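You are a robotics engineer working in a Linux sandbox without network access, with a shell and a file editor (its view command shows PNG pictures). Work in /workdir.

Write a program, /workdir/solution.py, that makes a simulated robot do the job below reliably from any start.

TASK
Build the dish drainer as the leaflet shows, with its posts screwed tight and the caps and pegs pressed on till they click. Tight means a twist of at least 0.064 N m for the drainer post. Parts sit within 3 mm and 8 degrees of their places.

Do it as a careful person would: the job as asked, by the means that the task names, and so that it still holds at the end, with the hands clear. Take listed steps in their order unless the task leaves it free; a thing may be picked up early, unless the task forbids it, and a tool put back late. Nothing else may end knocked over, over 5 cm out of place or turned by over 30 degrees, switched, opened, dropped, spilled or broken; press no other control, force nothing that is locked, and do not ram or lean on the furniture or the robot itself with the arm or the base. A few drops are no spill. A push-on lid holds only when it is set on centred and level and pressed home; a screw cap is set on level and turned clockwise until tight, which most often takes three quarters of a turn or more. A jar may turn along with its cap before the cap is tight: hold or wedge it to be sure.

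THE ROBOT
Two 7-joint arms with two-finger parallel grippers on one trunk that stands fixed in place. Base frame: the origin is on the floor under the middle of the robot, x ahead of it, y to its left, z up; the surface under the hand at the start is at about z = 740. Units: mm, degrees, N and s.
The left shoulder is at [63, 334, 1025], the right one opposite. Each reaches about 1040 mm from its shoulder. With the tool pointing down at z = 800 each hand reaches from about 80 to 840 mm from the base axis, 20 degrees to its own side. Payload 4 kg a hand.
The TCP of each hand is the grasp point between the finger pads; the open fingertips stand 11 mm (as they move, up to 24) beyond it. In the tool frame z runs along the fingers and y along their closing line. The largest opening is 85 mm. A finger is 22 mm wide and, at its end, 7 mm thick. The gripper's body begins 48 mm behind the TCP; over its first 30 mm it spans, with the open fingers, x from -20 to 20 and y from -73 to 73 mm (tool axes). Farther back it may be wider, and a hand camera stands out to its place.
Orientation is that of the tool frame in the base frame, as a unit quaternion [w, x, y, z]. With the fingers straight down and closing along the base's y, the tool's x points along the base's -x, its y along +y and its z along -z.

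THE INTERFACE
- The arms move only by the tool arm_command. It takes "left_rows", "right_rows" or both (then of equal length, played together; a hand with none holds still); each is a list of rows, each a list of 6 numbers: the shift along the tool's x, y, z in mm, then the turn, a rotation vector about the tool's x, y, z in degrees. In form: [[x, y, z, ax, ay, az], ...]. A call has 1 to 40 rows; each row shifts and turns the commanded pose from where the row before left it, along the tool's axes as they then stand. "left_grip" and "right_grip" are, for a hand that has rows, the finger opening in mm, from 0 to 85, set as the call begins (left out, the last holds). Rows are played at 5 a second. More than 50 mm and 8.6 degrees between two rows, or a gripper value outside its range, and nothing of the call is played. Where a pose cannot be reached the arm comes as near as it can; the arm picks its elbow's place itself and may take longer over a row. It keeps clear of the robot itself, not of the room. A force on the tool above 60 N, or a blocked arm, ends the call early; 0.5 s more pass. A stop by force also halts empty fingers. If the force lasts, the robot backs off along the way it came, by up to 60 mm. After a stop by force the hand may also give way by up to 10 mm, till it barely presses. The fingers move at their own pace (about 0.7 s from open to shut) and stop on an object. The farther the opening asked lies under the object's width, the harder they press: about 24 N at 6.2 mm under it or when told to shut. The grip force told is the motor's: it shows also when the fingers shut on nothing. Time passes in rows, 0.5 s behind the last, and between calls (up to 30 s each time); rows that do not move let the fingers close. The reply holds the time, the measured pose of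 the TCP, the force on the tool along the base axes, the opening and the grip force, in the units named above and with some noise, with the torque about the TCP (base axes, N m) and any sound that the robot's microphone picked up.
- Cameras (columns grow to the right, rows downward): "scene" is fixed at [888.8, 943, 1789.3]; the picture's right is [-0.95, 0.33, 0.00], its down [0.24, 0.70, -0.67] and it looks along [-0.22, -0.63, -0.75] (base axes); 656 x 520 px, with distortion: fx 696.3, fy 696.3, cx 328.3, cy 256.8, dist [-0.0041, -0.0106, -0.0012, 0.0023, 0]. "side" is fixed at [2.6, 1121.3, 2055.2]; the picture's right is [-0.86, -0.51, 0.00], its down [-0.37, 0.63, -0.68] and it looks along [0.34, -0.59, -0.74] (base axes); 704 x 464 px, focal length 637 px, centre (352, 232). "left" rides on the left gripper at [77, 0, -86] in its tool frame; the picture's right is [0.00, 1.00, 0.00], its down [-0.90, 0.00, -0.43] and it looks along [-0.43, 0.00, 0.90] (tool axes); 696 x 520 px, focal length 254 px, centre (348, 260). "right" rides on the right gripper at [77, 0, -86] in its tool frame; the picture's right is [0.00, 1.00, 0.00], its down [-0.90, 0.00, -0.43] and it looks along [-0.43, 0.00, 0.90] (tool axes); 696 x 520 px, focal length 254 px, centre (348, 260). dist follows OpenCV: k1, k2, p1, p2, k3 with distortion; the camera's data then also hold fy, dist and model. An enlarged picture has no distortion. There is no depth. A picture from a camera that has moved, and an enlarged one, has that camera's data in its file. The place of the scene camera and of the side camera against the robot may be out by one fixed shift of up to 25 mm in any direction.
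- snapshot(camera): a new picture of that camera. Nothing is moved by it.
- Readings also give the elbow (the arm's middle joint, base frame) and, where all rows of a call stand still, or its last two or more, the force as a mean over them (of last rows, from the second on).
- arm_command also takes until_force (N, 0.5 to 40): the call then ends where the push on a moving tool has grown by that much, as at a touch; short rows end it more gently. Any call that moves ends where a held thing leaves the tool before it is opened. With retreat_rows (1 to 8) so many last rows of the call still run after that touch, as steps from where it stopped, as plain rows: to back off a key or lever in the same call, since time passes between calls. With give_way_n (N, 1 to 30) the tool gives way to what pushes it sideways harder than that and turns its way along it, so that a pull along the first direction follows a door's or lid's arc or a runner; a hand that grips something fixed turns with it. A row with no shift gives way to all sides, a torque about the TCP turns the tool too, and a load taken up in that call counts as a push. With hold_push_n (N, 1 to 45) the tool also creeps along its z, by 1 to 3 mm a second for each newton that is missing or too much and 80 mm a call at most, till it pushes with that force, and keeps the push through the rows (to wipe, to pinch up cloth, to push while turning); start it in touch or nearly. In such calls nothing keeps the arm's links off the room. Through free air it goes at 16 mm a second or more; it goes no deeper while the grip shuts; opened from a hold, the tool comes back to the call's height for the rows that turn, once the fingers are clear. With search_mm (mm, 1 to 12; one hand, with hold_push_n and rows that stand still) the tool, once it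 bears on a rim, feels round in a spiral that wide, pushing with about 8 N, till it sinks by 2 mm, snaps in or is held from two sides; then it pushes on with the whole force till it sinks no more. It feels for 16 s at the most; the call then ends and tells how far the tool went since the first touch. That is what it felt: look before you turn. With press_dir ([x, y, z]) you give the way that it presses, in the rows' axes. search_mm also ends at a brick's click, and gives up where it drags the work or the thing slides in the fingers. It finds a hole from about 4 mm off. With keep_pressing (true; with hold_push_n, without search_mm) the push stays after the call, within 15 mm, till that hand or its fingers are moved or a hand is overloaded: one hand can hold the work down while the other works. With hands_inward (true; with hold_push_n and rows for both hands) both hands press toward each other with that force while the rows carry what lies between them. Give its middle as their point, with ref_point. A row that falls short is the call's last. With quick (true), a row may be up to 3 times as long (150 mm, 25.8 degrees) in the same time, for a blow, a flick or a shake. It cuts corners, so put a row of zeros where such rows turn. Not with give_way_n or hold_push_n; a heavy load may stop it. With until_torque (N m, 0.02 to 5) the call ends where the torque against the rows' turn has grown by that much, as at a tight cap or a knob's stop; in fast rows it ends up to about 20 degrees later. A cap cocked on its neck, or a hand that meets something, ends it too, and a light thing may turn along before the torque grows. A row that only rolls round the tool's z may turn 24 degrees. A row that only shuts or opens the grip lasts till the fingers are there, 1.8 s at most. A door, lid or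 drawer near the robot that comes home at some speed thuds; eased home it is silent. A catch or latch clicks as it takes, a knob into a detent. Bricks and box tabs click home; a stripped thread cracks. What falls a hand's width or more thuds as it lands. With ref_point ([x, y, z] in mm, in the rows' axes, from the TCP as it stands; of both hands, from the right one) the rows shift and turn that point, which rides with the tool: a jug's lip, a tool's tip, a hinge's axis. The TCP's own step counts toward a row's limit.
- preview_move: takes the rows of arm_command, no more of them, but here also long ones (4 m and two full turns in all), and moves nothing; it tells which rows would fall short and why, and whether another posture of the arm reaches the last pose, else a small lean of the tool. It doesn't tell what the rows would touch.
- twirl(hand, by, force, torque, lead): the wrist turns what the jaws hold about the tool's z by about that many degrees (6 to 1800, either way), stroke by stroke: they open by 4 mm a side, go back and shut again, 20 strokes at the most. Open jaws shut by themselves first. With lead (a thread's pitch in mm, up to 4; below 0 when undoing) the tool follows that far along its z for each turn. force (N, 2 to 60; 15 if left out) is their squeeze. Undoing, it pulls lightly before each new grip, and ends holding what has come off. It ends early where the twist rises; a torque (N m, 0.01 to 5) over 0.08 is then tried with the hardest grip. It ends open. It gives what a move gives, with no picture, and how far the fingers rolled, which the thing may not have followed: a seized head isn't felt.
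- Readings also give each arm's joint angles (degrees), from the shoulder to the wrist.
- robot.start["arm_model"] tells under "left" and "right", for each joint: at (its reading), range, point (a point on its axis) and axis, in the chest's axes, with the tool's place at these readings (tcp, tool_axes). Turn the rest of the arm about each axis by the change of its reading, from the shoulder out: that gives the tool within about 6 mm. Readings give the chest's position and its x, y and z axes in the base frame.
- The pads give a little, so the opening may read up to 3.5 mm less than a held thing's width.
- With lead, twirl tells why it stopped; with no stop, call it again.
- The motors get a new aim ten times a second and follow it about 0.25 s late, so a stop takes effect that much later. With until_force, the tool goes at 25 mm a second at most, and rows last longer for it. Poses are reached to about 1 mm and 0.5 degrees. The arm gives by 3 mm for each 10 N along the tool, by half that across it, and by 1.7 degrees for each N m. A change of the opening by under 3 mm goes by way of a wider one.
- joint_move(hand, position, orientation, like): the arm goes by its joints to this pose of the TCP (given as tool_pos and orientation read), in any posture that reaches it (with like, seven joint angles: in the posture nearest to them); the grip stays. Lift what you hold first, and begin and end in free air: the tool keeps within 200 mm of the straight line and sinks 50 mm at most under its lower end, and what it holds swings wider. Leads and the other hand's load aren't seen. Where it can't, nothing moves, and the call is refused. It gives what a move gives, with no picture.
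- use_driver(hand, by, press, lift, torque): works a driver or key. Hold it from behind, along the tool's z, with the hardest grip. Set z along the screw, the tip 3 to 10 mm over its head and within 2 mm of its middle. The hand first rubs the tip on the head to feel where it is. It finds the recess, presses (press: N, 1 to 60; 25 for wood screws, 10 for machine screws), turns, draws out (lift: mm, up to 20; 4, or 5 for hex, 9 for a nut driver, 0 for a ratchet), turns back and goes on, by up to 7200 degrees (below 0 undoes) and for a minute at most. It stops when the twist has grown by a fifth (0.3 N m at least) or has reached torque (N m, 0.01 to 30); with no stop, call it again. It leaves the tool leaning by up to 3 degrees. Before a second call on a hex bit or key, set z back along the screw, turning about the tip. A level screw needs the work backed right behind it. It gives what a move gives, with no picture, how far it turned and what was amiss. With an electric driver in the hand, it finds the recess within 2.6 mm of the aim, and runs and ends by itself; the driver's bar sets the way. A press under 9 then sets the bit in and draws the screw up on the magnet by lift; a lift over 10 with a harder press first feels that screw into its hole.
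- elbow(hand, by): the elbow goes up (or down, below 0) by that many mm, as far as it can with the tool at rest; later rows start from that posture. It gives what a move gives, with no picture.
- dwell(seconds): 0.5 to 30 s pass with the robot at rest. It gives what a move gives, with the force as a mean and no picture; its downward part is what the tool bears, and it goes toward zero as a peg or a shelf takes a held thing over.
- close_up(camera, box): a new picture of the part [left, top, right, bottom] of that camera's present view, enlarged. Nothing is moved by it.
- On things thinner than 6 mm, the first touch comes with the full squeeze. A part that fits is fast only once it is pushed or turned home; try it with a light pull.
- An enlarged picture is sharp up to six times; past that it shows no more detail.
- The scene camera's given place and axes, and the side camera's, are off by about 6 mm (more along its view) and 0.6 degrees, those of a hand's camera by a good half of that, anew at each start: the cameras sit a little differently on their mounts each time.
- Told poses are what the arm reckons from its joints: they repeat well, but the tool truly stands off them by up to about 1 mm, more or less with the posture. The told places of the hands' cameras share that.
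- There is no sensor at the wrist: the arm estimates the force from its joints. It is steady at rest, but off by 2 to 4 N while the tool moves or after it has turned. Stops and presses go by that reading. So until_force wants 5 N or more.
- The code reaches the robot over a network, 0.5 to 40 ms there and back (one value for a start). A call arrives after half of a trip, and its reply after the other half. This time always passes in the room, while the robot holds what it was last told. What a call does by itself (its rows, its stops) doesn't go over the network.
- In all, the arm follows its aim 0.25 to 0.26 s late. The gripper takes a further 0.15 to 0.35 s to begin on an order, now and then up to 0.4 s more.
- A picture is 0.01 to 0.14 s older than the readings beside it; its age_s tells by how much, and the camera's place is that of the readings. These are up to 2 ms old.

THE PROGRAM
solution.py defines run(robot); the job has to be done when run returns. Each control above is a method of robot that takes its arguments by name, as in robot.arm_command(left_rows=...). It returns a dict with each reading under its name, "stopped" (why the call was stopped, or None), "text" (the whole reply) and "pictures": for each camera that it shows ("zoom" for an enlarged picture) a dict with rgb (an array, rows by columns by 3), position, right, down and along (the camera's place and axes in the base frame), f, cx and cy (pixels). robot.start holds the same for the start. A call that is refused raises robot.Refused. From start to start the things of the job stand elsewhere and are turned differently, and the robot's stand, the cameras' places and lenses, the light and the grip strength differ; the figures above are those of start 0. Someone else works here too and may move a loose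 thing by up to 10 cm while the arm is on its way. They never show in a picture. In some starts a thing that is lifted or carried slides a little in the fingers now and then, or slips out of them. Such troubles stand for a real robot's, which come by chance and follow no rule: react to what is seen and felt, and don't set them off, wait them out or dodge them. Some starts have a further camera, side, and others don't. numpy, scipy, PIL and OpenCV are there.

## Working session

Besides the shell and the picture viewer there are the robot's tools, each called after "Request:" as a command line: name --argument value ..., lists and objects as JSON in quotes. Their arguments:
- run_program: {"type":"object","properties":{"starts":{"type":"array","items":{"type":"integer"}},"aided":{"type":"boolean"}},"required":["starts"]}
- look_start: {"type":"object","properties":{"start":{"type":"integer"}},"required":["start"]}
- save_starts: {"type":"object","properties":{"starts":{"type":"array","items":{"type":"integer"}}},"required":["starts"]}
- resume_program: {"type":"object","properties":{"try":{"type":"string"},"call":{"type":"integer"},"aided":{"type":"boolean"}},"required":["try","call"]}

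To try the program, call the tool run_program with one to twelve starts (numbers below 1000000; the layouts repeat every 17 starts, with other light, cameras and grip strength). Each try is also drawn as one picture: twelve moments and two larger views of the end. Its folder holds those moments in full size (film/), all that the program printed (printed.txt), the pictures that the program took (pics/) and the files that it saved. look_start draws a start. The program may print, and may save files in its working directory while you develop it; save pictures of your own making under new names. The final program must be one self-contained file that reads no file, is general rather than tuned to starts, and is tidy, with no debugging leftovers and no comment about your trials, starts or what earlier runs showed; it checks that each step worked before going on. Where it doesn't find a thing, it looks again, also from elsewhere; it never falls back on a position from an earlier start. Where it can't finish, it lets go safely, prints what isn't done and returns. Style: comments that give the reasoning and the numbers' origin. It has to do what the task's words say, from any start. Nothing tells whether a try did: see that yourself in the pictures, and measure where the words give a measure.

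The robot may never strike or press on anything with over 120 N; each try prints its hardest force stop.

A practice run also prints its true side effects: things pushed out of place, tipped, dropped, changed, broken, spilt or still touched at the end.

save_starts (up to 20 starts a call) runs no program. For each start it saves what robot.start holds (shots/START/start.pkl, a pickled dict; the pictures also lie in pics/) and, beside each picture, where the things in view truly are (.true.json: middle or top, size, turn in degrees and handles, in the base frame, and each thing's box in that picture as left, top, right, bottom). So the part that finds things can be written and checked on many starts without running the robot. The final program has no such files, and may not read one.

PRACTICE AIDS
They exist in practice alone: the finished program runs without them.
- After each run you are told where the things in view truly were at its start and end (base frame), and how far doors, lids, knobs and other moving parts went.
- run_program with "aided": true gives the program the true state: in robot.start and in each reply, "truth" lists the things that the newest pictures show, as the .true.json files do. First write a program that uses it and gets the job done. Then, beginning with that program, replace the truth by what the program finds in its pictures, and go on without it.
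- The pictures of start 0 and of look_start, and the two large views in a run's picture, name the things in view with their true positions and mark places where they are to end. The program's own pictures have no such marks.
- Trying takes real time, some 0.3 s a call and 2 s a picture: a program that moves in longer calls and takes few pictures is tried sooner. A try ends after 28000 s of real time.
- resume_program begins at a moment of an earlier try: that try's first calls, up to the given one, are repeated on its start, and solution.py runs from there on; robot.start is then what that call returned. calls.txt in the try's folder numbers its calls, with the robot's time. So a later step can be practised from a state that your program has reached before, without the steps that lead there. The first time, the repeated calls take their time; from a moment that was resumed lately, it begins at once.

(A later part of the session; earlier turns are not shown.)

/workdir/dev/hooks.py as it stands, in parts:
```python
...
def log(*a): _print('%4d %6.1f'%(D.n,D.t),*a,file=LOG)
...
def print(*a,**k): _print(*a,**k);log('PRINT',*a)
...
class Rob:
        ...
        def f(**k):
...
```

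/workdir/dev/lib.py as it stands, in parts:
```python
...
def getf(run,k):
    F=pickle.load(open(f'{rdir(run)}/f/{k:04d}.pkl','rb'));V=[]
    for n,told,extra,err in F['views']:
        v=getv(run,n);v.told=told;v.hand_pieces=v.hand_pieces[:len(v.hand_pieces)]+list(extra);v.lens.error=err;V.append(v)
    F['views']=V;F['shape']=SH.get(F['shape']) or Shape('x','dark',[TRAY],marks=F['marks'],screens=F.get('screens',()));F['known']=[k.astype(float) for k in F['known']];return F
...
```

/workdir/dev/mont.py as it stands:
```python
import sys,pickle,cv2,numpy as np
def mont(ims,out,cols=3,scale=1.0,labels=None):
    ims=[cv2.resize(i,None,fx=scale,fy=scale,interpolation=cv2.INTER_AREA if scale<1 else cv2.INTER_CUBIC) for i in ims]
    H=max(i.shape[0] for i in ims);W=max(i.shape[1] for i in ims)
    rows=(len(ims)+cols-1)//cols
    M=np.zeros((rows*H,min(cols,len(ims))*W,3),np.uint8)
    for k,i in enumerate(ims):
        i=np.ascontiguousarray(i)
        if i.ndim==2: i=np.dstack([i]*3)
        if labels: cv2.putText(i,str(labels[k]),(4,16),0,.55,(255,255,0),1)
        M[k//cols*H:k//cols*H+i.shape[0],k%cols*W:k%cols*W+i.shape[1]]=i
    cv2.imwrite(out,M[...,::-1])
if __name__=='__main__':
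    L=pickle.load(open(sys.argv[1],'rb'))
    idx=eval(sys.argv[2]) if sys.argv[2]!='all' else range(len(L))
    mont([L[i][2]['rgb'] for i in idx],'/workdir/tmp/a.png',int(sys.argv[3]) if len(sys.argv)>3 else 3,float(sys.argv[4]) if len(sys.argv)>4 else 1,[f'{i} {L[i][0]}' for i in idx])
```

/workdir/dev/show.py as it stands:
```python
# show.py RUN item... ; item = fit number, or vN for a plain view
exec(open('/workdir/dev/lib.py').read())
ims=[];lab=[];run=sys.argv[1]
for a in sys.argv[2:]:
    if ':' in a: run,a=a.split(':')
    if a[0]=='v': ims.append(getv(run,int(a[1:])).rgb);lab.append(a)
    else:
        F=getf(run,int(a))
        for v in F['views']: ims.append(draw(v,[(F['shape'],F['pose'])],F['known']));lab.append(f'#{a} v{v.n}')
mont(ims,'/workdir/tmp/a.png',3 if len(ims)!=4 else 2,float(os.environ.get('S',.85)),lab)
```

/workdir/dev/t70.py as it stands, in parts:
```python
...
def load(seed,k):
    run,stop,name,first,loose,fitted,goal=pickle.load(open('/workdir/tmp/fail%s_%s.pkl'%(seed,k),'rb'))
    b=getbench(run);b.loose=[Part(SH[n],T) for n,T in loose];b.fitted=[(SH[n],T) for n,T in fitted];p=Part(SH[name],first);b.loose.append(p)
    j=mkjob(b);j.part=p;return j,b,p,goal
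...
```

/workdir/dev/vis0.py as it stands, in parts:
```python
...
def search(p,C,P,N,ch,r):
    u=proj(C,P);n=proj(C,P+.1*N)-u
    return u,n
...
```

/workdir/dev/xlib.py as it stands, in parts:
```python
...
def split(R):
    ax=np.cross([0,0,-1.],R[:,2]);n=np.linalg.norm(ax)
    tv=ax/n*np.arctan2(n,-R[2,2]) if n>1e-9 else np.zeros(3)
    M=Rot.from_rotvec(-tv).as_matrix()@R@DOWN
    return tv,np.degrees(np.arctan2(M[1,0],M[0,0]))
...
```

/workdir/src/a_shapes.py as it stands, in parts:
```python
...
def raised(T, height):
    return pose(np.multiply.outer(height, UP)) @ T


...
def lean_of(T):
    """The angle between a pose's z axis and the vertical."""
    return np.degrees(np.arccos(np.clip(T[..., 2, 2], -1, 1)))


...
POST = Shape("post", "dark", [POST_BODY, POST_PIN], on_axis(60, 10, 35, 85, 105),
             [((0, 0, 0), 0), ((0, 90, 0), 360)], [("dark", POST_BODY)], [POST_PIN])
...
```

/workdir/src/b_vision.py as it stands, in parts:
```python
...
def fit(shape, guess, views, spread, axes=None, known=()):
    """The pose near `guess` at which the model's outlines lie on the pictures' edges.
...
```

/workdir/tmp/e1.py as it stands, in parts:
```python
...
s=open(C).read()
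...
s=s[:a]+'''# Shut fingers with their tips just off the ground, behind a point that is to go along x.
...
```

```bash
cd /workdir; python3 dev/lg.py 025_start1017 225 345 | cut -c1-210; python3 dev/lg.py 025_start1037 815 892 | cut -c1-200
```

```text
233  fit#78 look_at_held hoop [232, 233] a0.92 n135 c [498.7 -105.5 831.7] lean 0.5 d [-0.2 -0.2 1.5] [0.2 -0.1 0.3]
235 l lower/insert 10 [500.1 -106.1 840.4] y178 t[-0. 0.] F [1.3, -0.3, 0.2] w 5.6 37.7
236 l press/insert 10 {'hold_push_n': 12} [500.4 -108.5 840.2] y178 t[-1. 0.] F [-1.0, 0.4, 11.4] w 5.6 37.7
239  fit#81 look_at_held hoop [238, 239] a0.94 n135 c [499. -107.2 790.7] lean 2.1 d [-0.8 -1.6 -0.1] [2.6 -0.3 -0.1]
239  > sits insert True [0.7 -1.8 2.1]
240 l set_fingers/let_go 1 {'left_grip': 20.0} [500.3 -108.4 840.2] y178 t[-1. 0.] F [0.5, -1.1, -0.2] w 20.0 0.0
245  fit#84 confirm hoop [244, 245] a0.92 n199 c [499.3 -107.5 791.1] lean 2.7 d [-0.2 -0.9 -1.7] [2.7 0.2 -0.1]
245  > sits confirm True [1.1 -1.7 2.7]
245 ==== install post 5 real 713
251  fit#85 examine post [248, 251] a0.94 n83 c [575.1 106.8 811.7] lean 0.4 d [0.3 -0.2 -0.9] [-0.5 -0.4 0.2]
251  > examine True post c[575.1 106.8 811.7] lean 0 yaw -73
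251  > sits install False [399.8 -10.5 0. ]
251  > plan ('left', (2.9), True, '[573.6 106.7 858.5] y-178 t[0. -10.]', '[-0.4 -1.5 110.8] [-137.6 -105.6 -12. ]', 20) 0s
254  fit#86 take post [254] a0.94 n42 c [575.1 107.2 811.7] lean 0.2 d [0. 0.5 0. ] [-0.1 0.2 -0. ]
255 l lower/take 12 [572.9 106.1 858.4] y-177 t[0. -10.] F [0.7, 1.1, -0.3] w 33.6 0.3
256 l set_fingers/take 1 {'left_grip': 0.0} [572.9 106.1 858.5] y-177 t[0. -10.] F [0.9, 1.5, -0.1] w 14.0 39.4
257 l take/take 5 [573.9 107. 882.9] y-177 t[0. -10.] F [0.7, 0.9, -3.0] w 14.0 39.9
267  fit#88 base_in drainer [267] a0.70 n125 c [497.5 -118.3 751.1] lean 0.0 d [-1.6 2.3 0.2] [-0. 0. -0.3]
267  fit#89 look_at_held post [266, 267] a0.92 n71 c [408.2 -257.2 859.4] lean 0.3 d [3. 0. -3.7] [0.3 -0.5 -0.1]
269 l lower/insert 7 [404.2 -253.2 871.8] y133 t[-8. -7.] F [-1.2, 1.0, 1.3] w 14.0 39.3 !! stop7: TOUCH
270 l press/insert 10 {'hold_push_n': 8, 'search_mm': 4} [395.2 -249.1 871.2] y133 t[-9. -8.] F [1.8, -10.2, 8.4] w 14.0 39.8 !! the left tool went since the first touch: [-8.9, 4.1, -0.4]
275  fit#92 look_at_held post [274, 275] a0.87 n67 c [399.3 -255.1 858.5] lean 0.5 d [2. 0.4 -3.3] [-0.3 -0.9 -0.3]
283  fit#95 look_at_held post [282, 283] a0.89 n72 c [398.3 -246.6 856.9] lean 0.3 d [-0.5 0.1 -1.2] [-0.2 0.5 -0. ]
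285 l lower/insert 7 [393.9 -242.8 871.6] y131 t[-9. -8.] F [-0.5, -0.5, 0.3] w 14.0 39.5 !! stop6: TOUCH
286 l press/insert 10 {'hold_push_n': 8, 'search_mm': 4} [395. -243.1 871.2] y130 t[-9. -7.] F [-3.1, 0.0, 9.1] w 14.0 39.8 !! the left tool went since the first touch: [1.2, -0.3, -0.2]
291  fit#98 look_at_held post [290, 291] a0.90 n71 c [398.3 -249.3 853.8] lean 0.8 d [0.2 -0. 1.2] [-0. -0.7 -0. ]
295 l lower/insert 7 [394. -243.7 871.2] y131 t[-9. -8.] F [-0.3, 0.2, 0.7] w 14.0 39.9 !! stop6: TOUCH
296 l press/insert 10 {'hold_push_n': 8, 'search_mm': 4} [385.6 -239.5 871. ] y130 t[-10. -9.] F [-4.6, -6.2, 11.1] w 14.0 40.6 !! the left tool went since the first touch: [-8.5, 4.0, -0.3]
301  fit#101 look_at_held post [300, 301] a0.89 n71 c [390.4 -246.1 854.8] lean 0.8 d [0. -0.2 0.5] [0.3 -1.7 -0.2]
309  fit#104 look_at_held post [308, 309] a0.89 n71 c [393. -239.6 856.8] lean 0.5 d [-0.3 0. -1.2] [-0. 0.4 -0.2]
311 l lower/insert 7 [387.4 -233.4 871.1] y129 t[-10. -8.] F [-1.9, 0.9, 1.8] w 14.0 40.2 !! stop5: TOUCH
312 l press/insert 10 {'hold_push_n': 8, 'search_mm': 4} [381. -241.2 871.2] y128 t[-11. -8.] F [1.4, 1.6, 7.6] w 14.0 39.8 !! the left tool went since the first touch: [-6.5, -7.8, -0.1]
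314 PRINT Setback: the post does not enter its seat.
314 ==== install post 5 real 961
318 l lower/put_down 9 [475. -185.8 862.2] y134 t[-9. -9.] F [0.0, 0.4, 0.7] w 14.0 40.0 !! stop9: TOUCH
319 l set_fingers/let_go 1 {'left_grip': 28.0} [475.2 -184.8 862.1] y134 t[-9. -9.] F [-0.2, 0.1, 0.5] w 27.6 0.1
327  fit#105 examine post [324, 327] a0.96 n82 c [477.3 -187.6 817.1] lean 0.2 d [-2.5 3.8 -7.1] [0. -0. 0.]
327  fit#106 at_rest post [324, 327] a0.95 n81 c [477.4 -187.5 816.3] lean 0.0 d [0. 0.1 0. ] [0. 0. -0.1]
327  > examine True post c[477.4 -187.5 816.3] lean 0 yaw -146
333  fit#107 examine post [330, 333] a0.99 n86 c [477.2 -188. 815.6] lean 0.4 d [-0.1 -0.5 -0.7] [-0.3 0.3 0.1]
333  fit#108 at_rest post [330, 333] a0.98 n87 c [477.4 -187.8 816.3] lean 0.1 d [0.2 0.2 -0. ] [-0. 0. 0.1]
333  > examine True post c[477.4 -187.8 816.3] lean 0 yaw -131
333  > sits install False [99.2 -6. 0.1]
333  > plan ('left', (1.5), True, '[476.4 -186.6 863.1] y130 t[-8. -6.]', '[-0.2 -1.5 110.8] [-131.4 -112.8 -11.5]', 20) 0s
336  fit#109 take post [336] a0.97 n45 c [477.4 -188. 816.3] lean 0.2 d [0. -0.2 -0. ] [0. 0.1 0. ]
337 l lower/take 12 [476.6 -186.6 863.1] y130 t[-7. -6.] F [0.3, 1.0, -0.1] w 34.0 0.0
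338 l set_fingers/take 1 {'left_grip': 0.0} [476.6 -186.7 863.2] y130 t[-7. -6.] F [-0.1, 0.7, 0.6] w 14.0 39.9
339 l take/take 5 [476.7 -186.5 887.5] y130 t[-7. -6.] F [-0.1, 0.1, -2.1] w 14.0 40.1
819  fit#203 take cup [819] a0.94 n126 c [405.9 -243.1 783. ] lean 0.4 d [-0. -0.5 0.1] [0.2 -0.4 -0. ]
820 r lower/take 6 [404.7 -243.7 827.7] y-145 t[6. -9.] F [0.3, 0.3, 0.5] w 74.5 0.1
821 r set_fingers/take 1 {'right_grip': 0.0} [404.8 -243.7 828.2] y-145 t[6. -9.] F [1.0, -0.6, 0.9] w 52.9 33.1
822 r take/take 5 [404.9 -244.1 852.1] y-145 t[6. -9.] F [-1.1, -1.5, -0.3] w 52.9 33.7
830  fit#206 look_at_held cup [829, 830] a0.85 n154 c [690.8 -18.9 940.7] lean 0.7 d [0.5 0.2 -0.2] [-0.5 0.3 -0.3]
832 r lower/insert 28 [689.9 -19.4 910.1] y-119 t[9. -4.] F [0.1, -1.3, 1.7] w 52.9 33.8 !! stop28: TOUCH
833 r press/insert 10 {'hold_push_n': 5} [690. -19.4 910. ] y-119 t[9. -4.] F [-0.1, -1.7, 4.7] w 52.9 33.4
833  > sits insert True [1.6 12.1 0.3]
834 r set_fingers/let_go 1 {'right_grip': 68.0} [689.8 -19.5 909.9] y-119 t[9. -4.] F [-0.8, -1.0, -0.4] w 68.9 0.1
838  fit#209 confirm cup [837, 838] a0.62 n118 c [688.9 -18.1 859.7] lean 9.7 d [-1.9 1.2 6.1] [1.7 9.5 -1.3]
838  > sits confirm False [9.4 6.7 9.7]
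846  fit#210 examine cup [841, 846] a0.68 n165 c [687.9 -17.9 860.4] lean 10.6 d [-2.9 1.3 6.8] [2.4 10.3 0.9]
846  find cup True [841, 846] 3s a0.48 n122 c[692. -18.2 901.1] lean 177
846  > examine True cup c[687.9 -17.9 860.4] lean 11 yaw 167
846  > sits confirm False [11.1 7.5 10.6]
846 PRINT Setback: the cup is not home in its seat.
846 ==== install cup 16 real 2357
852  fit#211 examine cup [849, 852] a0.65 n142 c [686.7 -17.1 860.2] lean 13.8 d [-1.2 0.8 -0.1] [1.2 3. -0.3]
852  find cup True [849, 852] 3s a0.52 n128 c[691.9 -18. 901.3] lean 178
852  > examine True cup c[686.7 -17.1 860.2] lean 14 yaw 165
858  fit#212 examine cup [855, 858] a0.65 n142 c [687.1 -17.2 859.8] lean 13.8 d [0.4 -0.1 -0.5] [-0.2 0.1 -0.9]
858  find cup True [855, 858] 3s a0.52 n130 c[692.3 -18.2 900.7] lean 178
858  > examine True cup c[687.1 -17.2 859.8] lean 14 yaw 165
858  > sits install False [14.4 7.5 13.8]
858  > plan ('right', (4.5), True, '[694.4 -23.1 903.9] y-137 t[18. -1.]', '[2.2 3.8 87.9] [81. -140.4 14.3]', 20) 0s
861  fit#213 take cup [861] a0.92 n110 c [686.9 -17. 859.9] lean 13.5 d [-0.2 0.2 0.1] [-0.1 -0.2 0.2]
863 r lower/take 9 [694.1 -23.1 904.3] y-137 t[18. -1.] F [-1.2, -0.7, 1.0] w 74.5 0.0
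864 r set_fingers/take 1 {'right_grip': 0.0} [694.3 -23.7 905.4] y-137 t[18. -2.] F [-2.7, -0.5, 1.9] w 54.0 33.8
865 r take/take 5 [695.3 -23.5 928.5] y-137 t[17. -2.] F [1.2, -1.5, -2.7] w 54.0 33.6
873  fit#216 look_at_held cup [872, 873] a0.88 n169 c [691.9 -17.1 940.4] lean 2.5 d [1.8 0.5 1. ] [-1.4 2.3 0.1]
875 r lower/insert 28 [688.1 -23.9 910.5] y-116 t[17. -7.] F [-0.2, 1.9, -1.1] w 54.0 33.7 !! stop28: TOUCH
876 r press/insert 10 {'hold_push_n': 5} [688.6 -24.2 910.2] y-116 t[17. -7.] F [-0.5, 2.7, 4.7] w 54.0 33.9
876  > sits insert True [2.1 11.1 0.4]
877 r set_fingers/let_go 1 {'right_grip': 68.0} [688.6 -24.3 910.2] y-116 t[17. -7.] F [-0.6, 1.1, 1.4] w 68.0 0.1
882  fit#219 confirm cup [881, 882] a0.71 n134 c [688.2 -16.3 853.5] lean 2.1 d [-1. 2.6 -0.1] [2. 0.3 0. ]
882  > sits confirm False [4.3 -0.1 2. ]
888  fit#220 examine cup [885, 888] a0.66 n157 c [688.7 -16.8 852.6] lean 1.4 d [-0.5 2.2 -1. ] [1.4 0.2 -0.5]
888  find cup True [885, 888] 4s
888  > examine True cup c[688.7 -16.8 852.6] lean 0 yaw 98
888  > sits confirm True [2.2 -1. 0. ]
892 PRINT The dish drainer is built.
892 PRINT end t 1390 real 2458 calls 892
```

```bash
cd /workdir; python3 dev/lg.py 025_start1016 538 553 a | cut -c1-200; python3 dev/lg.py 025_start1017 258 312 a | grep -v "settle\|travel" | cut -c1-200; grep "base_in" runs/025_start1016/log.txt | tail -32 | head -14 | cut -c1-150;  S=.62 python3 dev/show.py 025_start1016 138 139 140 025_start1017:87 88 89
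```

```text
538 r travel/travel 4 [350.7 -448.9 1019.1] y180 t[0. 0.] F [1.2, 3.4, 0.6] w 85.1 0.0 j7 23 ey -342 j1 -18
539 r travel/travel 3 [348.5 -450.6 1019.4] y180 t[0. -0.] F [2.8, 4.0, -1.3] w 85.1 0.0 j7 23 ey -341 j1 -18
540 l travel/travel 2 [625.3 372.7 914.6] y-151 t[-0. -0.] F [0.8, -0.9, 0.0] w 13.7 40.5 j7 4 ey 209 j1 23
541 l travel/travel 20 [564.5 -76.4 922.2] y160 t[0. -0.] F [-0.3, -0.2, 0.8] w 13.7 39.8 j7 -2 ey 44 j1 54
542 l travel/travel 4 [565.2 -77.3 901.9] y160 t[-0. 0.] F [0.3, -0.6, 0.4] w 13.7 39.4 j7 -1 ey 37 j1 55
543 r travel/travel 4 {'right_grip': 85.0} [557.2 -341.2 971.8] y-165 t[35. 9.] F [-0.1, 4.5, -3.7] w 85.1 0.0 j7 38 ey -439 j1 -21
544 r travel/travel 3 [558.3 -341.7 972.2] y-165 t[34. 9.] F [2.2, 3.8, -0.4] w 85.1 0.0 j7 38 ey -437 j1 -21
547  fit#138 base_in drainer [545] a0.88 n188 c [482.3 -29. 751.1] lean 0.0 d [0.1 0.4 0.2] [0. -0. 0.]
547  fit#139 base_in drainer [547] a0.75 n254 c [481.5 -29.2 751.2] lean 0.0 d [-0.7 0.2 0.3] [-0. 0. 0.1]
547  fit#140 look_at_held post [546, 547] a0.83 n68 c [565.7 -77.1 851.5] lean 0.1 d [-0.3 -0.3 3.9] [0.1 -0. -0.3]
548 l settle/carry 3 [565.8 -76.4 886.3] y160 t[-0. 0.] F [0.4, 0.8, 1.0] w 13.7 39.5 j7 0 ey 34 j1 55
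549 l settle/carry 2 [565.9 -76.7 887.3] y160 t[-0. 0.] F [0.0, 0.7, 0.6] w 13.7 39.9 j7 0 ey 35 j1 55
550 l lower/insert 7 [566.2 -76.3 881.8] y160 t[-0. 0.] F [-0.7, -0.9, 0.5] w 13.7 39.5 j7 1 ey 34 j1 55 !! stop7: TOUCH
551 l press/insert 10 {'hold_push_n': 8, 'search_mm': 4} [567.3 -64.2 881.2] y160 t[-1. -1.] F [-4.5, -3.2, 6.6] w 13.7 39.5 j7 1 ey 41 j1 55 !! the left tool went since the first touch: [1.3, 12.3, -
552 l settle/rise 4 [568.1 -60. 896.9] y160 t[1. -0.] F [-2.0, -0.2, -7.6] w 13.7 40.1 j7 0 ey 45 j1 54
553 l settle/rise 2 [568.4 -64.4 908.1] y161 t[-1. -1.] F [-1.1, 0.0, -7.4] w 14.1 40.2 j7 0 ey 48 j1 54
267  fit#87 base_in drainer [265] a0.80 n155 c [498.7 -121. 750.9] lean 0.0 d [-0.4 -0.4 -0. ] [-0. 0. -0.1]
267  fit#88 base_in drainer [267] a0.70 n125 c [497.5 -118.3 751.1] lean 0.0 d [-1.6 2.3 0.2] [-0. 0. -0.3]
267  fit#89 look_at_held post [266, 267] a0.92 n71 c [408.2 -257.2 859.4] lean 0.3 d [3. 0. -3.7] [0.3 -0.5 -0.1]
269 l lower/insert 7 [404.2 -253.2 871.8] y133 t[-8. -7.] F [-1.2, 1.0, 1.3] w 14.0 39.3 j7 -11 ey 39 j1 64 !! stop7: TOUCH
270 l press/insert 10 {'hold_push_n': 8, 'search_mm': 4} [395.2 -249.1 871.2] y133 t[-9. -8.] F [1.8, -10.2, 8.4] w 14.0 39.8 j7 -11 ey 46 j1 64 !! the left tool went since the first touch: [-8.9, 4.1
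275  fit#90 base_in drainer [273] a0.81 n164 c [495.9 -115.3 751.1] lean 0.0 d [-2.8 5.6 0.2] [0. -0. -2.2]
275  fit#91 base_in drainer [275] a0.73 n117 c [493.7 -113. 751.2] lean 0.0 d [-5. 8. 0.3] [-0. 0. -2.6]
275  fit#92 look_at_held post [274, 275] a0.87 n67 c [399.3 -255.1 858.5] lean 0.5 d [2. 0.4 -3.3] [-0.3 -0.9 -0.3]
283  fit#93 base_in drainer [281] a0.77 n154 c [494.9 -115.4 750.9] lean 0.0 d [-1. -0. 0.] [-0. 0. -0.1]
283  fit#94 base_in drainer [283] a0.80 n135 c [493. -113.1 750.8] lean 0.0 d [-2.9 2.3 -0.1] [-0. 0. -0.4]
283  fit#95 look_at_held post [282, 283] a0.89 n72 c [398.3 -246.6 856.9] lean 0.3 d [-0.5 0.1 -1.2] [-0.2 0.5 -0. ]
285 l lower/insert 7 [393.9 -242.8 871.6] y131 t[-9. -8.] F [-0.5, -0.5, 0.3] w 14.0 39.5 j7 -10 ey 50 j1 64 !! stop6: TOUCH
286 l press/insert 10 {'hold_push_n': 8, 'search_mm': 4} [395. -243.1 871.2] y130 t[-9. -7.] F [-3.1, 0.0, 9.1] w 14.0 39.8 j7 -9 ey 53 j1 63 !! the left tool went since the first touch: [1.2, -0.3, -
291  fit#96 base_in drainer [289] a0.81 n155 c [495.6 -116.8 750.9] lean 0.0 d [0.7 -1.4 0. ] [-0. 0. 0.2]
291  fit#97 base_in drainer [291] a0.77 n129 c [493.5 -114.4 750.8] lean 0.0 d [-1.4 0.9 -0.1] [-0. 0. -0.1]
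291  fit#98 look_at_held post [290, 291] a0.90 n71 c [398.3 -249.3 853.8] lean 0.8 d [0.2 -0. 1.2] [-0. -0.7 -0. ]
295 l lower/insert 7 [394. -243.7 871.2] y131 t[-9. -8.] F [-0.3, 0.2, 0.7] w 14.0 39.9 j7 -10 ey 51 j1 63 !! stop6: TOUCH
296 l press/insert 10 {'hold_push_n': 8, 'search_mm': 4} [385.6 -239.5 871. ] y130 t[-10. -9.] F [-4.6, -6.2, 11.1] w 14.0 40.6 j7 -10 ey 60 j1 63 !! the left tool went since the first touch: [-8.5, 4
301  fit#99 base_in drainer [299] a0.77 n145 c [494.5 -111.9 751.1] lean 0.0 d [-1.1 4.9 0.2] [0. -0. -2.]
301  fit#100 base_in drainer [301] a0.79 n130 c [492.4 -109.3 750.9] lean 0.0 d [-3.2 7.5 0. ] [-0. 0. -2.4]
301  fit#101 look_at_held post [300, 301] a0.89 n71 c [390.4 -246.1 854.8] lean 0.8 d [0. -0.2 0.5] [0.3 -1.7 -0.2]
309  fit#102 base_in drainer [307] a0.75 n137 c [494.4 -111.4 751.2] lean 0.0 d [-0. 0.5 0.3] [-0. -0. -0.1]
309  fit#103 base_in drainer [309] a0.76 n129 c [492.5 -108.6 751. ] lean 0.0 d [-1.9 3.2 0.1] [-0. 0. -0.4]
309  fit#104 look_at_held post [308, 309] a0.89 n71 c [393. -239.6 856.8] lean 0.5 d [-0.3 0. -1.2] [-0. 0.4 -0.2]
311 l lower/insert 7 [387.4 -233.4 871.1] y129 t[-10. -8.] F [-1.9, 0.9, 1.8] w 14.0 40.2 j7 -9 ey 63 j1 62 !! stop5: TOUCH
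312 l press/insert 10 {'hold_push_n': 8, 'search_mm': 4} [381. -241.2 871.2] y128 t[-11. -8.] F [1.4, 1.6, 7.6] w 14.0 39.8 j7 -9 ey 61 j1 63 !! the left tool went since the first touch: [-6.5, -7.8, 
 556  887.0   fit#141 base_in drainer [554] a0.25 n54 c [487.2 -33.7 751. ] lean 0.0 d [ 5.  -4.7  0.1] [ 0.  -0.   0.7]
 556  887.0   fit#142 base_in drainer [554] a0.30 n65 c [488.2 -34.1 750.9] lean 0.0 d [ 5.9 -5.1  0. ] [ 0.  -0.   0.6]
 556  887.0   fit#143 base_in drainer [556] a0.21 n72 c [489.6 -26.7 750.7] lean 0.0 d [ 7.3  2.2 -0.2] [-0.   0.   0.3]
 556  887.0   fit#144 base_in drainer [556] a0.32 n115 c [491.2 -25.9 750.9] lean 0.0 d [8.9 3.1 0. ] [ 0.  -0.   3.7]
 646 1029.3   fit#156 base_in drainer [644] a0.78 n185 c [478.9 -36.4 751.3] lean 0.0 d [-0.3  0.2  0.4] [-0.   0.   0.1]
 646 1029.3   fit#157 base_in drainer [646] a0.78 n237 c [479.5 -36.2 750.8] lean 0.0 d [ 0.3  0.5 -0.1] [-0. -0.  0.]
 654 1038.7   fit#159 base_in drainer [652] a0.72 n337 c [478.6 -35.9 751.4] lean 0.0 d [-0.3  0.6  0.5] [-0.   0.  -0.2]
 654 1038.7   fit#160 base_in drainer [654] a0.82 n239 c [479.2 -36.2 750.8] lean 0.0 d [ 0.3  0.2 -0.1] [-0.  -0.  -0.1]
 694 1124.4   fit#162 base_in drainer [692] a0.79 n219 c [479.6 -36.8 751.3] lean 0.0 d [ 0.9 -0.9  0.4] [-0.   0.   0.1]
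 694 1124.4   fit#163 base_in drainer [694] a0.81 n258 c [479.4 -36.4 750.9] lean 0.0 d [ 0.8 -0.6 -0. ] [-0.  -0.   0.1]
 716 1148.9   fit#169 base_in drainer [714] a0.85 n28 c [479.5 -37.4 750.9] lean 0.0 d [-0.1 -0.6  0. ] [0.  0.  0.1]
 716 1148.9   fit#170 base_in drainer [716] a0.84 n296 c [480.2 -36.2 751. ] lean 0.0 d [0.6 0.6 0.1] [-0. -0. -0.]
 724 1157.4   fit#172 base_in drainer [722] a0.94 n31 c [479.1 -37.2 750.9] lean 0.0 d [-0.3  0.2 -0. ] [ 0.  0. -0.]
 724 1157.4   fit#173 base_in drainer [724] a0.85 n237 c [480.1 -36.2 751. ] lean 0.0 d [0.6 1.2 0.1] [-0.  -0.  -0.1]
```

View /workdir/tmp/a.png

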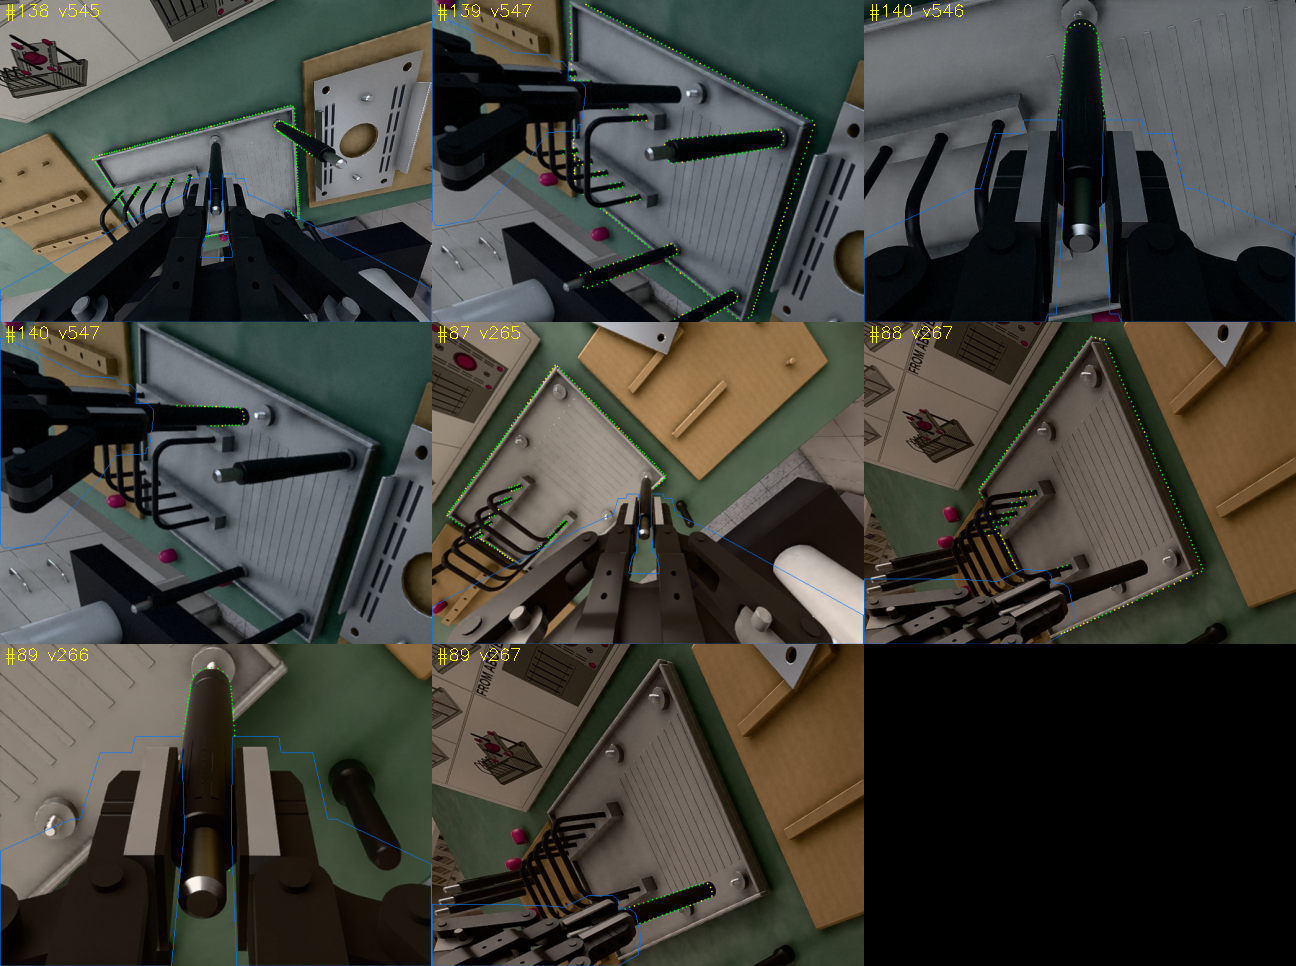

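```bash
cd /workdir; cat > dev/t86.py <<'EOF'
# first look at a held post, and the touch that followed -> tmp/posts.pkl
exec(open('/workdir/dev/lib.py').read());import re
out=[]
for r in sorted(glob.glob('/workdir/runs/01[4-9]*')+glob.glob('/workdir/runs/02*')):
    run=os.path.basename(r)
    if not os.path.exists(r+'/log.txt'): continue
    L=open(r+'/log.txt').read().split('\n');fresh=False;cur=None
    for i,l in enumerate(L):
        if 'take/take' in l: fresh=True;cur=None
        m=re.search(r'fit#(\d+) look_at_held post',l)
        if m and fresh: cur=int(m[1]);fresh=False
        elif m: cur=None
        if cur and 'lower/insert' in l:
            z=float(re.search(r'\[ *([-\d.]+) +([-\d.]+) +([-\d.]+) *\]',l)[3]);F=pickle.load(open(f'{r}/f/{cur:04d}.pkl','rb'))
            nxt=[x for x in L[i+1:i+3] if 'press/insert' in x];srch=bool(nxt) and 'search_mm' in nxt[0]
            off=lambda T:z-(F['axes'][2,3]-T[2,3])-758
            out.append((run,cur,z,'TOUCH' in l or 'changed by' in l,srch,off(F['guess']),off(F['pose']),180-lean_of(F['axes']),len(F['views'])));cur=None
pickle.dump(out,open('/workdir/tmp/posts.pkl','wb'))
a=np.array([o[5:] for o in out]);print(len(out),'kin',np.percentile(a[:,0],[5,25,50,75,95]),'vis',np.percentile(a[:,1],[5,25,50,75,95]))
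for o in out:
    if o[4] or abs(o[5]-np.median(a[:,0]))>1.6 or abs(o[6]-np.median(a[:,0]))>1.6: print(o[0],o[1],o[3],'search' if o[4] else '','kin %.1f vis %.1f tilt %.0f views %d'%o[5:])
EOF
python3 dev/t86.py; grep -h "search_mm" runs/01[4-9]*/log.txt runs/02*/log.txt -B1 | grep -v "^--" | awk '{if($0~/search_mm/){match($0,/touch: \[[^]]*\]/); print $2-t, $(0)~/w 1[34]\./?"post":($0~/w [456]\./?"hoop":($0~/w 1[89]\./?"cap":($0~/w 1[12]\./?"peg":"other"))), substr($0,RSTART,RLENGTH)}; t=$2}' | sort -k2,2 -k1,1n | awk '{printf "%s; ", $0}' | fold -w 200
```

```text
126 kin [1.89 2.59 2.98 3.4  5.17] vis [2.06 3.03 3.61 4.11 5.54]
015_start21 150 True  kin 3.2 vis 5.3 tilt 10 views 2
015_start23 88 False  kin 3.2 vis 1.0 tilt 1 views 2
016_start18 93 True  kin 3.1 vis 4.7 tilt 20 views 2
016_start23 112 False  kin 5.3 vis 3.0 tilt 0 views 2
016_start50 147 True search kin 14.5 vis 9.6 tilt 11 views 2
017_start5 107 True search kin 7.4 vis 8.2 tilt 45 views 2
018_start38 182 True  kin 7.0 vis 4.2 tilt 0 views 2
018_start41 88 True  kin 3.3 vis 4.8 tilt 0 views 2
018_start41 99 True  kin 4.4 vis 5.1 tilt 0 views 2
018_start44 113 True  kin 3.5 vis 4.7 tilt 30 views 2
018_start45 106 True  kin 2.6 vis 5.6 tilt 0 views 2
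025_start1003 122 True  kin 5.3 vis 3.9 tilt 10 views 2
025_start1015 88 False  kin 3.0 vis 1.2 tilt 0 views 2
025_start1016 88 True search kin 3.4 vis 6.7 tilt 0 views 2
025_start1016 140 True search kin 13.4 vis 9.5 tilt 0 views 2
025_start1017 89 True search kin 3.1 vis 7.3 tilt 11 views 2
025_start1017 128 True  kin 4.6 vis 5.3 tilt 10 views 2
025_start55 166 True  kin 7.4 vis 5.2 tilt 10 views 2
025_start61 143 False  kin 0.8 vis 0.5 tilt 55 views 2
025_start67 99 True search kin 3.3 vis 6.2 tilt 20 views 2
025_start67 113 True  kin 4.9 vis 3.9 tilt 0 views 2
2.4 cap touch: [-0.4, 0.2, -10.0]; 2.4 cap touch: [-0.4, 0.4, -11.2]; 2.4 cap touch: [0.2, 0.7, -10.1]; 2.5 cap touch: [-0.3, -0.6, -11.4]; 2.5 cap touch: [-0.5, 0.2, -10.9]; 2.5 cap touch: [-0.6, -0.
2, -9.9]; 2.7 cap touch: [-0.2, 0.6, -11.2]; 2.8 cap touch: [-0.5, -0.3, -11.3]; 2.8 cap touch: [-0.7, 0.2, -11.3]; 2.9 cap touch: [-0.5, -0.1, -10.2]; 2.9 cap touch: [-1.0, 0.1, -11.4]; 3 cap touch: 
[-0.7, -0.3, -10.5]; 3 cap touch: [-0.7, 0.4, -10.0]; 3.1 cap touch: [-0.9, -0.6, -9.7]; 3.2 cap touch: [-0.5, 0.6, -10.4]; 3.2 cap touch: [-0.7, 0.5, -11.8]; 3.3 cap touch: [-0.6, 0.2, -10.4]; 3.3 ca
p touch: [-0.7, -0.2, -11.3]; 3.3 cap touch: [-1.0, 0.5, -11.4]; 3.3 cap touch: [-1.1, 0.3, -10.7]; 3.4 cap touch: [-0.4, -0.3, -10.6]; 3.4 cap touch: [-0.6, -0.6, -9.9]; 3.5 cap touch: [-1.4, -0.5, -
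12.5]; 3.5 cap touch: [0.1, 0.5, -10.3]; 3.6 cap touch: [-0.3, 0.9, -10.9]; 3.6 cap touch: [-0.9, -0.5, -11.7]; 3.8 cap touch: [-0.1, 1.0, -11.5]; 3.8 cap touch: [0.5, 0.8, -10.6]; 3.9 cap touch: [-0.
3, -0.1, -1.1]; 4 cap touch: [0.0, 0.1, -1.0]; 4 cap touch: [0.2, 1.3, -9.9]; 4.3 cap touch: [-0.5, 0.7, -11.7]; 4.6 cap touch: [-1.2, -0.4, -10.6]; 4.6 cap touch: [0.1, 1.0, -11.0]; 4.9 cap touch: [-
0.6, -0.9, -10.5]; 5.3 cap touch: [-1.6, 0.4, -11.2]; 5.4 cap touch: [-0.8, 0.7, -10.8]; 5.9 cap touch: [0.3, -0.2, -1.0]; 7 cap touch: [-1.6, 1.8, 0.1]; 7.4 cap touch: [-1.0, 1.5, 0.2]; 8.4 cap touch
: [-3.3, 2.4, 0.3]; 16.9 cap touch: [0.0, -0.3, 0.0]; 16.9 cap touch: [0.1, -0.3, 0.0]; 17 cap touch: [0.1, -0.2, -0.2]; 17 cap touch: [0.3, 0.0, 0.0]; 17.1 cap touch: [-0.1, 0.5, 0.0]; 17.1 cap touch
: [0.0, -0.1, 0.0]; 17.1 cap touch: [0.0, -0.2, -0.1]; 17.1 cap touch: [0.0, -0.2, 0.0]; 17.1 cap touch: [0.0, 0.0, 0.0]; 17.1 cap touch: [0.0, 0.1, -0.1]; 17.1 cap touch: [0.0, 0.1, 0.0]; 17.1 cap to
uch: [0.0, 0.3, 0.0]; 17.1 cap touch: [0.0, 0.8, -0.4]; 17.1 cap touch: [0.1, -0.2, -0.1]; 17.1 cap touch: [0.1, -0.2, 0.0]; 17.1 cap touch: [0.2, -0.2, 0.0]; 17.1 cap touch: [0.2, 0.0, -0.2]; 17.1 ca
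p touch: [0.2, 0.1, -0.1]; 17.1 cap touch: [0.2, 0.1, 0.0]; 17.1 cap touch: [0.3, -0.2, -0.2]; 17.1 cap touch: [0.3, -0.3, 0.0]; 17.1 cap touch: [0.3, -0.4, 0.0]; 17.1 cap touch: [0.3, 0.0, 0.0]; 17.1
 cap touch: [0.3, 0.1, -0.1]; 17.1 cap touch: [0.4, 0.2, -0.2]; 17.1 cap touch: [0.4, 0.2, 0.0]; 17.1 cap touch: [0.4, 0.4, 0.0]; 17.1 cap touch: [0.5, 0.1, 0.0]; 17.2 cap touch: [-0.1, -0.1, 0.0]; 17
.2 cap touch: [0.0, 0.1, 0.0]; 17.5 cap touch: [0.3, -4.0, 0.0]; 0.7 hoop ; 6.8 hoop touch: [2.4, -1.9, -15.8]; 12.5 hoop ; 12.5 hoop ; 12.5 hoop ; 12.5 hoop ; 12.5 hoop ; 12.5 hoop ; 12.5 hoop ; 12.5
 hoop ; 12.5 hoop ; 12.5 hoop ; 12.5 hoop ; 12.5 hoop ; 12.5 hoop ; 12.5 hoop ; 12.6 hoop ; 17.1 hoop touch: [0.3, -0.4, -2.6]; 3.8 other touch: [-0.7, 0.2, -16.6]; 4 other touch: [-0.5, 0.3, -10.2]; 
7 other touch: [-0.9, -1.1, 0.2]; 8.5 other touch: [-0.3, -0.4, -1.0]; 13.4 peg touch: [-3.8, 0.6, -5.7]; 4.2 post touch: [-0.8, 0.2, 0.0]; 6.7 post touch: [-1.0, -0.3, 0.0]; 7.3 post touch: [-2.2, 1.
0, -0.5]; 12.3 post touch: [-6.5, -7.8, -0.1]; 12.5 post touch: [-9.3, -4.3, -0.3]; 13.5 post touch: [-8.5, 4.0, -0.3]; 13.5 post touch: [-8.9, 4.1, -0.4]; 15.3 post touch: [-11.0, 4.1, -0.5]; 15.9 po
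st touch: [1.3, 12.3, -0.6]; 16.5 post touch: [-1.4, 9.5, -0.7]; 17.1 post touch: [-5.6, -1.8, -0.8]; 17.1 post touch: [0.1, 1.7, -1.0]; 17.1 post touch: [0.4, -2.7, -0.4]; 17.1 post touch: [1.2, -0.3
, -0.2]; 17.1 post touch: [2.4, 1.4, -0.5]; 
```

```bash
cd /workdir; cat > dev/t87.py <<'EOF'
exec(open('/workdir/dev/lib.py').read())
out=pickle.load(open('/workdir/tmp/posts.pkl','rb'))[int(sys.argv[1])::2];R=[]
for o in out:
    try: F=getf(o[0],o[1])
    except Exception as e: continue
    off=lambda T:o[2]-(F['axes'][2,3]-T[2,3])-758
    fs=[fit(POST,raised(F['guess'],-d),F['views'],(2,.5,1.5,1.5,2.5,1),F['axes'],F['known']) for d in (0,5,10,15)]
    R.append((o,[(f.agreement,f.count,off(f.pose)) for f in fs]))
pickle.dump(R,open('/workdir/tmp/posts%s.pkl'%sys.argv[1],'wb'))
EOF
python3 dev/t87.py 0 & python3 dev/t87.py 1; wait; python3 - <<'EOF'
import pickle,numpy as np
R=pickle.load(open('/workdir/tmp/posts0.pkl','rb'))+pickle.load(open('/workdir/tmp/posts1.pkl','rb'))
for o,fs in R:
    a=np.array(fs);k=a[:,0].argmax()
    if o[4] or o[5]>5 or k and abs(a[k,2]-a[0,2])>1: print(o[0],o[1],'kin %.1f'%o[5],'|'.join('a%.2f n%d h%.1f'%f for f in fs))
EOF
```

```text
015_start23 88 kin 3.2 a0.90 n79 h2.2|a0.90 n79 h-0.2|a0.91 n80 h-1.3|a0.75 n66 h-7.0
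017_start8 191 kin 3.8 a0.81 n67 h3.2|a0.82 n65 h-2.8|a0.82 n66 h-5.7|a0.80 n61 h-10.7
018_start41 110 kin 3.1 a0.80 n81 h3.9|a0.84 n83 h-0.1|a0.81 n82 h-2.8|a0.75 n75 h-7.5
025_start1016 88 kin 3.4 a0.88 n83 h6.7|a0.78 n75 h-1.4|a0.73 n73 h-7.3|a0.73 n74 h-9.3
025_start58 136 kin 3.5 a0.78 n81 h4.2|a0.80 n81 h2.5|a0.68 n69 h-2.0|a0.69 n69 h-6.0
016_start23 112 kin 5.3 a0.90 n79 h2.9|a0.91 n80 h-0.7|a0.91 n81 h-2.5|a0.86 n75 h-3.7
016_start23 138 kin 3.3 a0.96 n86 h2.9|a0.96 n85 h1.8|a0.92 n82 h-1.0|a0.78 n71 h-9.0
016_start50 147 kin 14.5 a0.87 n68 h9.5|a0.96 n75 h4.5|a0.98 n77 h3.2|a0.97 n75 h3.0
017_start5 107 kin 7.4 a0.77 n48 h8.2|a0.82 n51 h8.1|a0.57 n33 h-0.9|a0.63 n36 h-5.8
018_start12 99 kin 2.9 a0.86 n66 h2.8|a0.87 n67 h1.0|a0.79 n63 h-4.5|a0.73 n60 h-11.0
018_start34 137 kin 1.5 a0.83 n65 h3.6|a0.84 n68 h2.4|a0.72 n59 h-5.4|a0.61 n49 h-11.2
018_start38 182 kin 7.0 a0.94 n87 h4.3|a0.99 n92 h3.9|a0.94 n87 h2.9|a0.73 n70 h-7.8
018_start41 121 kin 2.1 a0.84 n88 h0.8|a0.84 n90 h-0.2|a0.83 n86 h-1.1|a0.67 n71 h-12.6
025_start1003 122 kin 5.3 a0.79 n59 h3.9|a0.89 n66 h3.6|a0.79 n60 h-1.4|a0.70 n53 h-5.9
025_start1016 140 kin 13.4 a0.83 n68 h9.5|a0.97 n82 h3.8|a0.97 n83 h3.7|a0.98 n82 h3.5
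025_start1017 89 kin 3.1 a0.92 n71 h7.3|a0.87 n69 h2.6|a0.89 n69 h2.2|a0.68 n57 h-11.7
025_start55 166 kin 7.4 a0.87 n46 h5.2|a0.89 n49 h5.0|a0.92 n51 h4.8|a0.68 n38 h-6.2
025_start67 99 kin 3.3 a0.86 n53 h6.2|a0.84 n52 h-0.1|a0.81 n53 h-5.7|a0.76 n50 h-11.2
```

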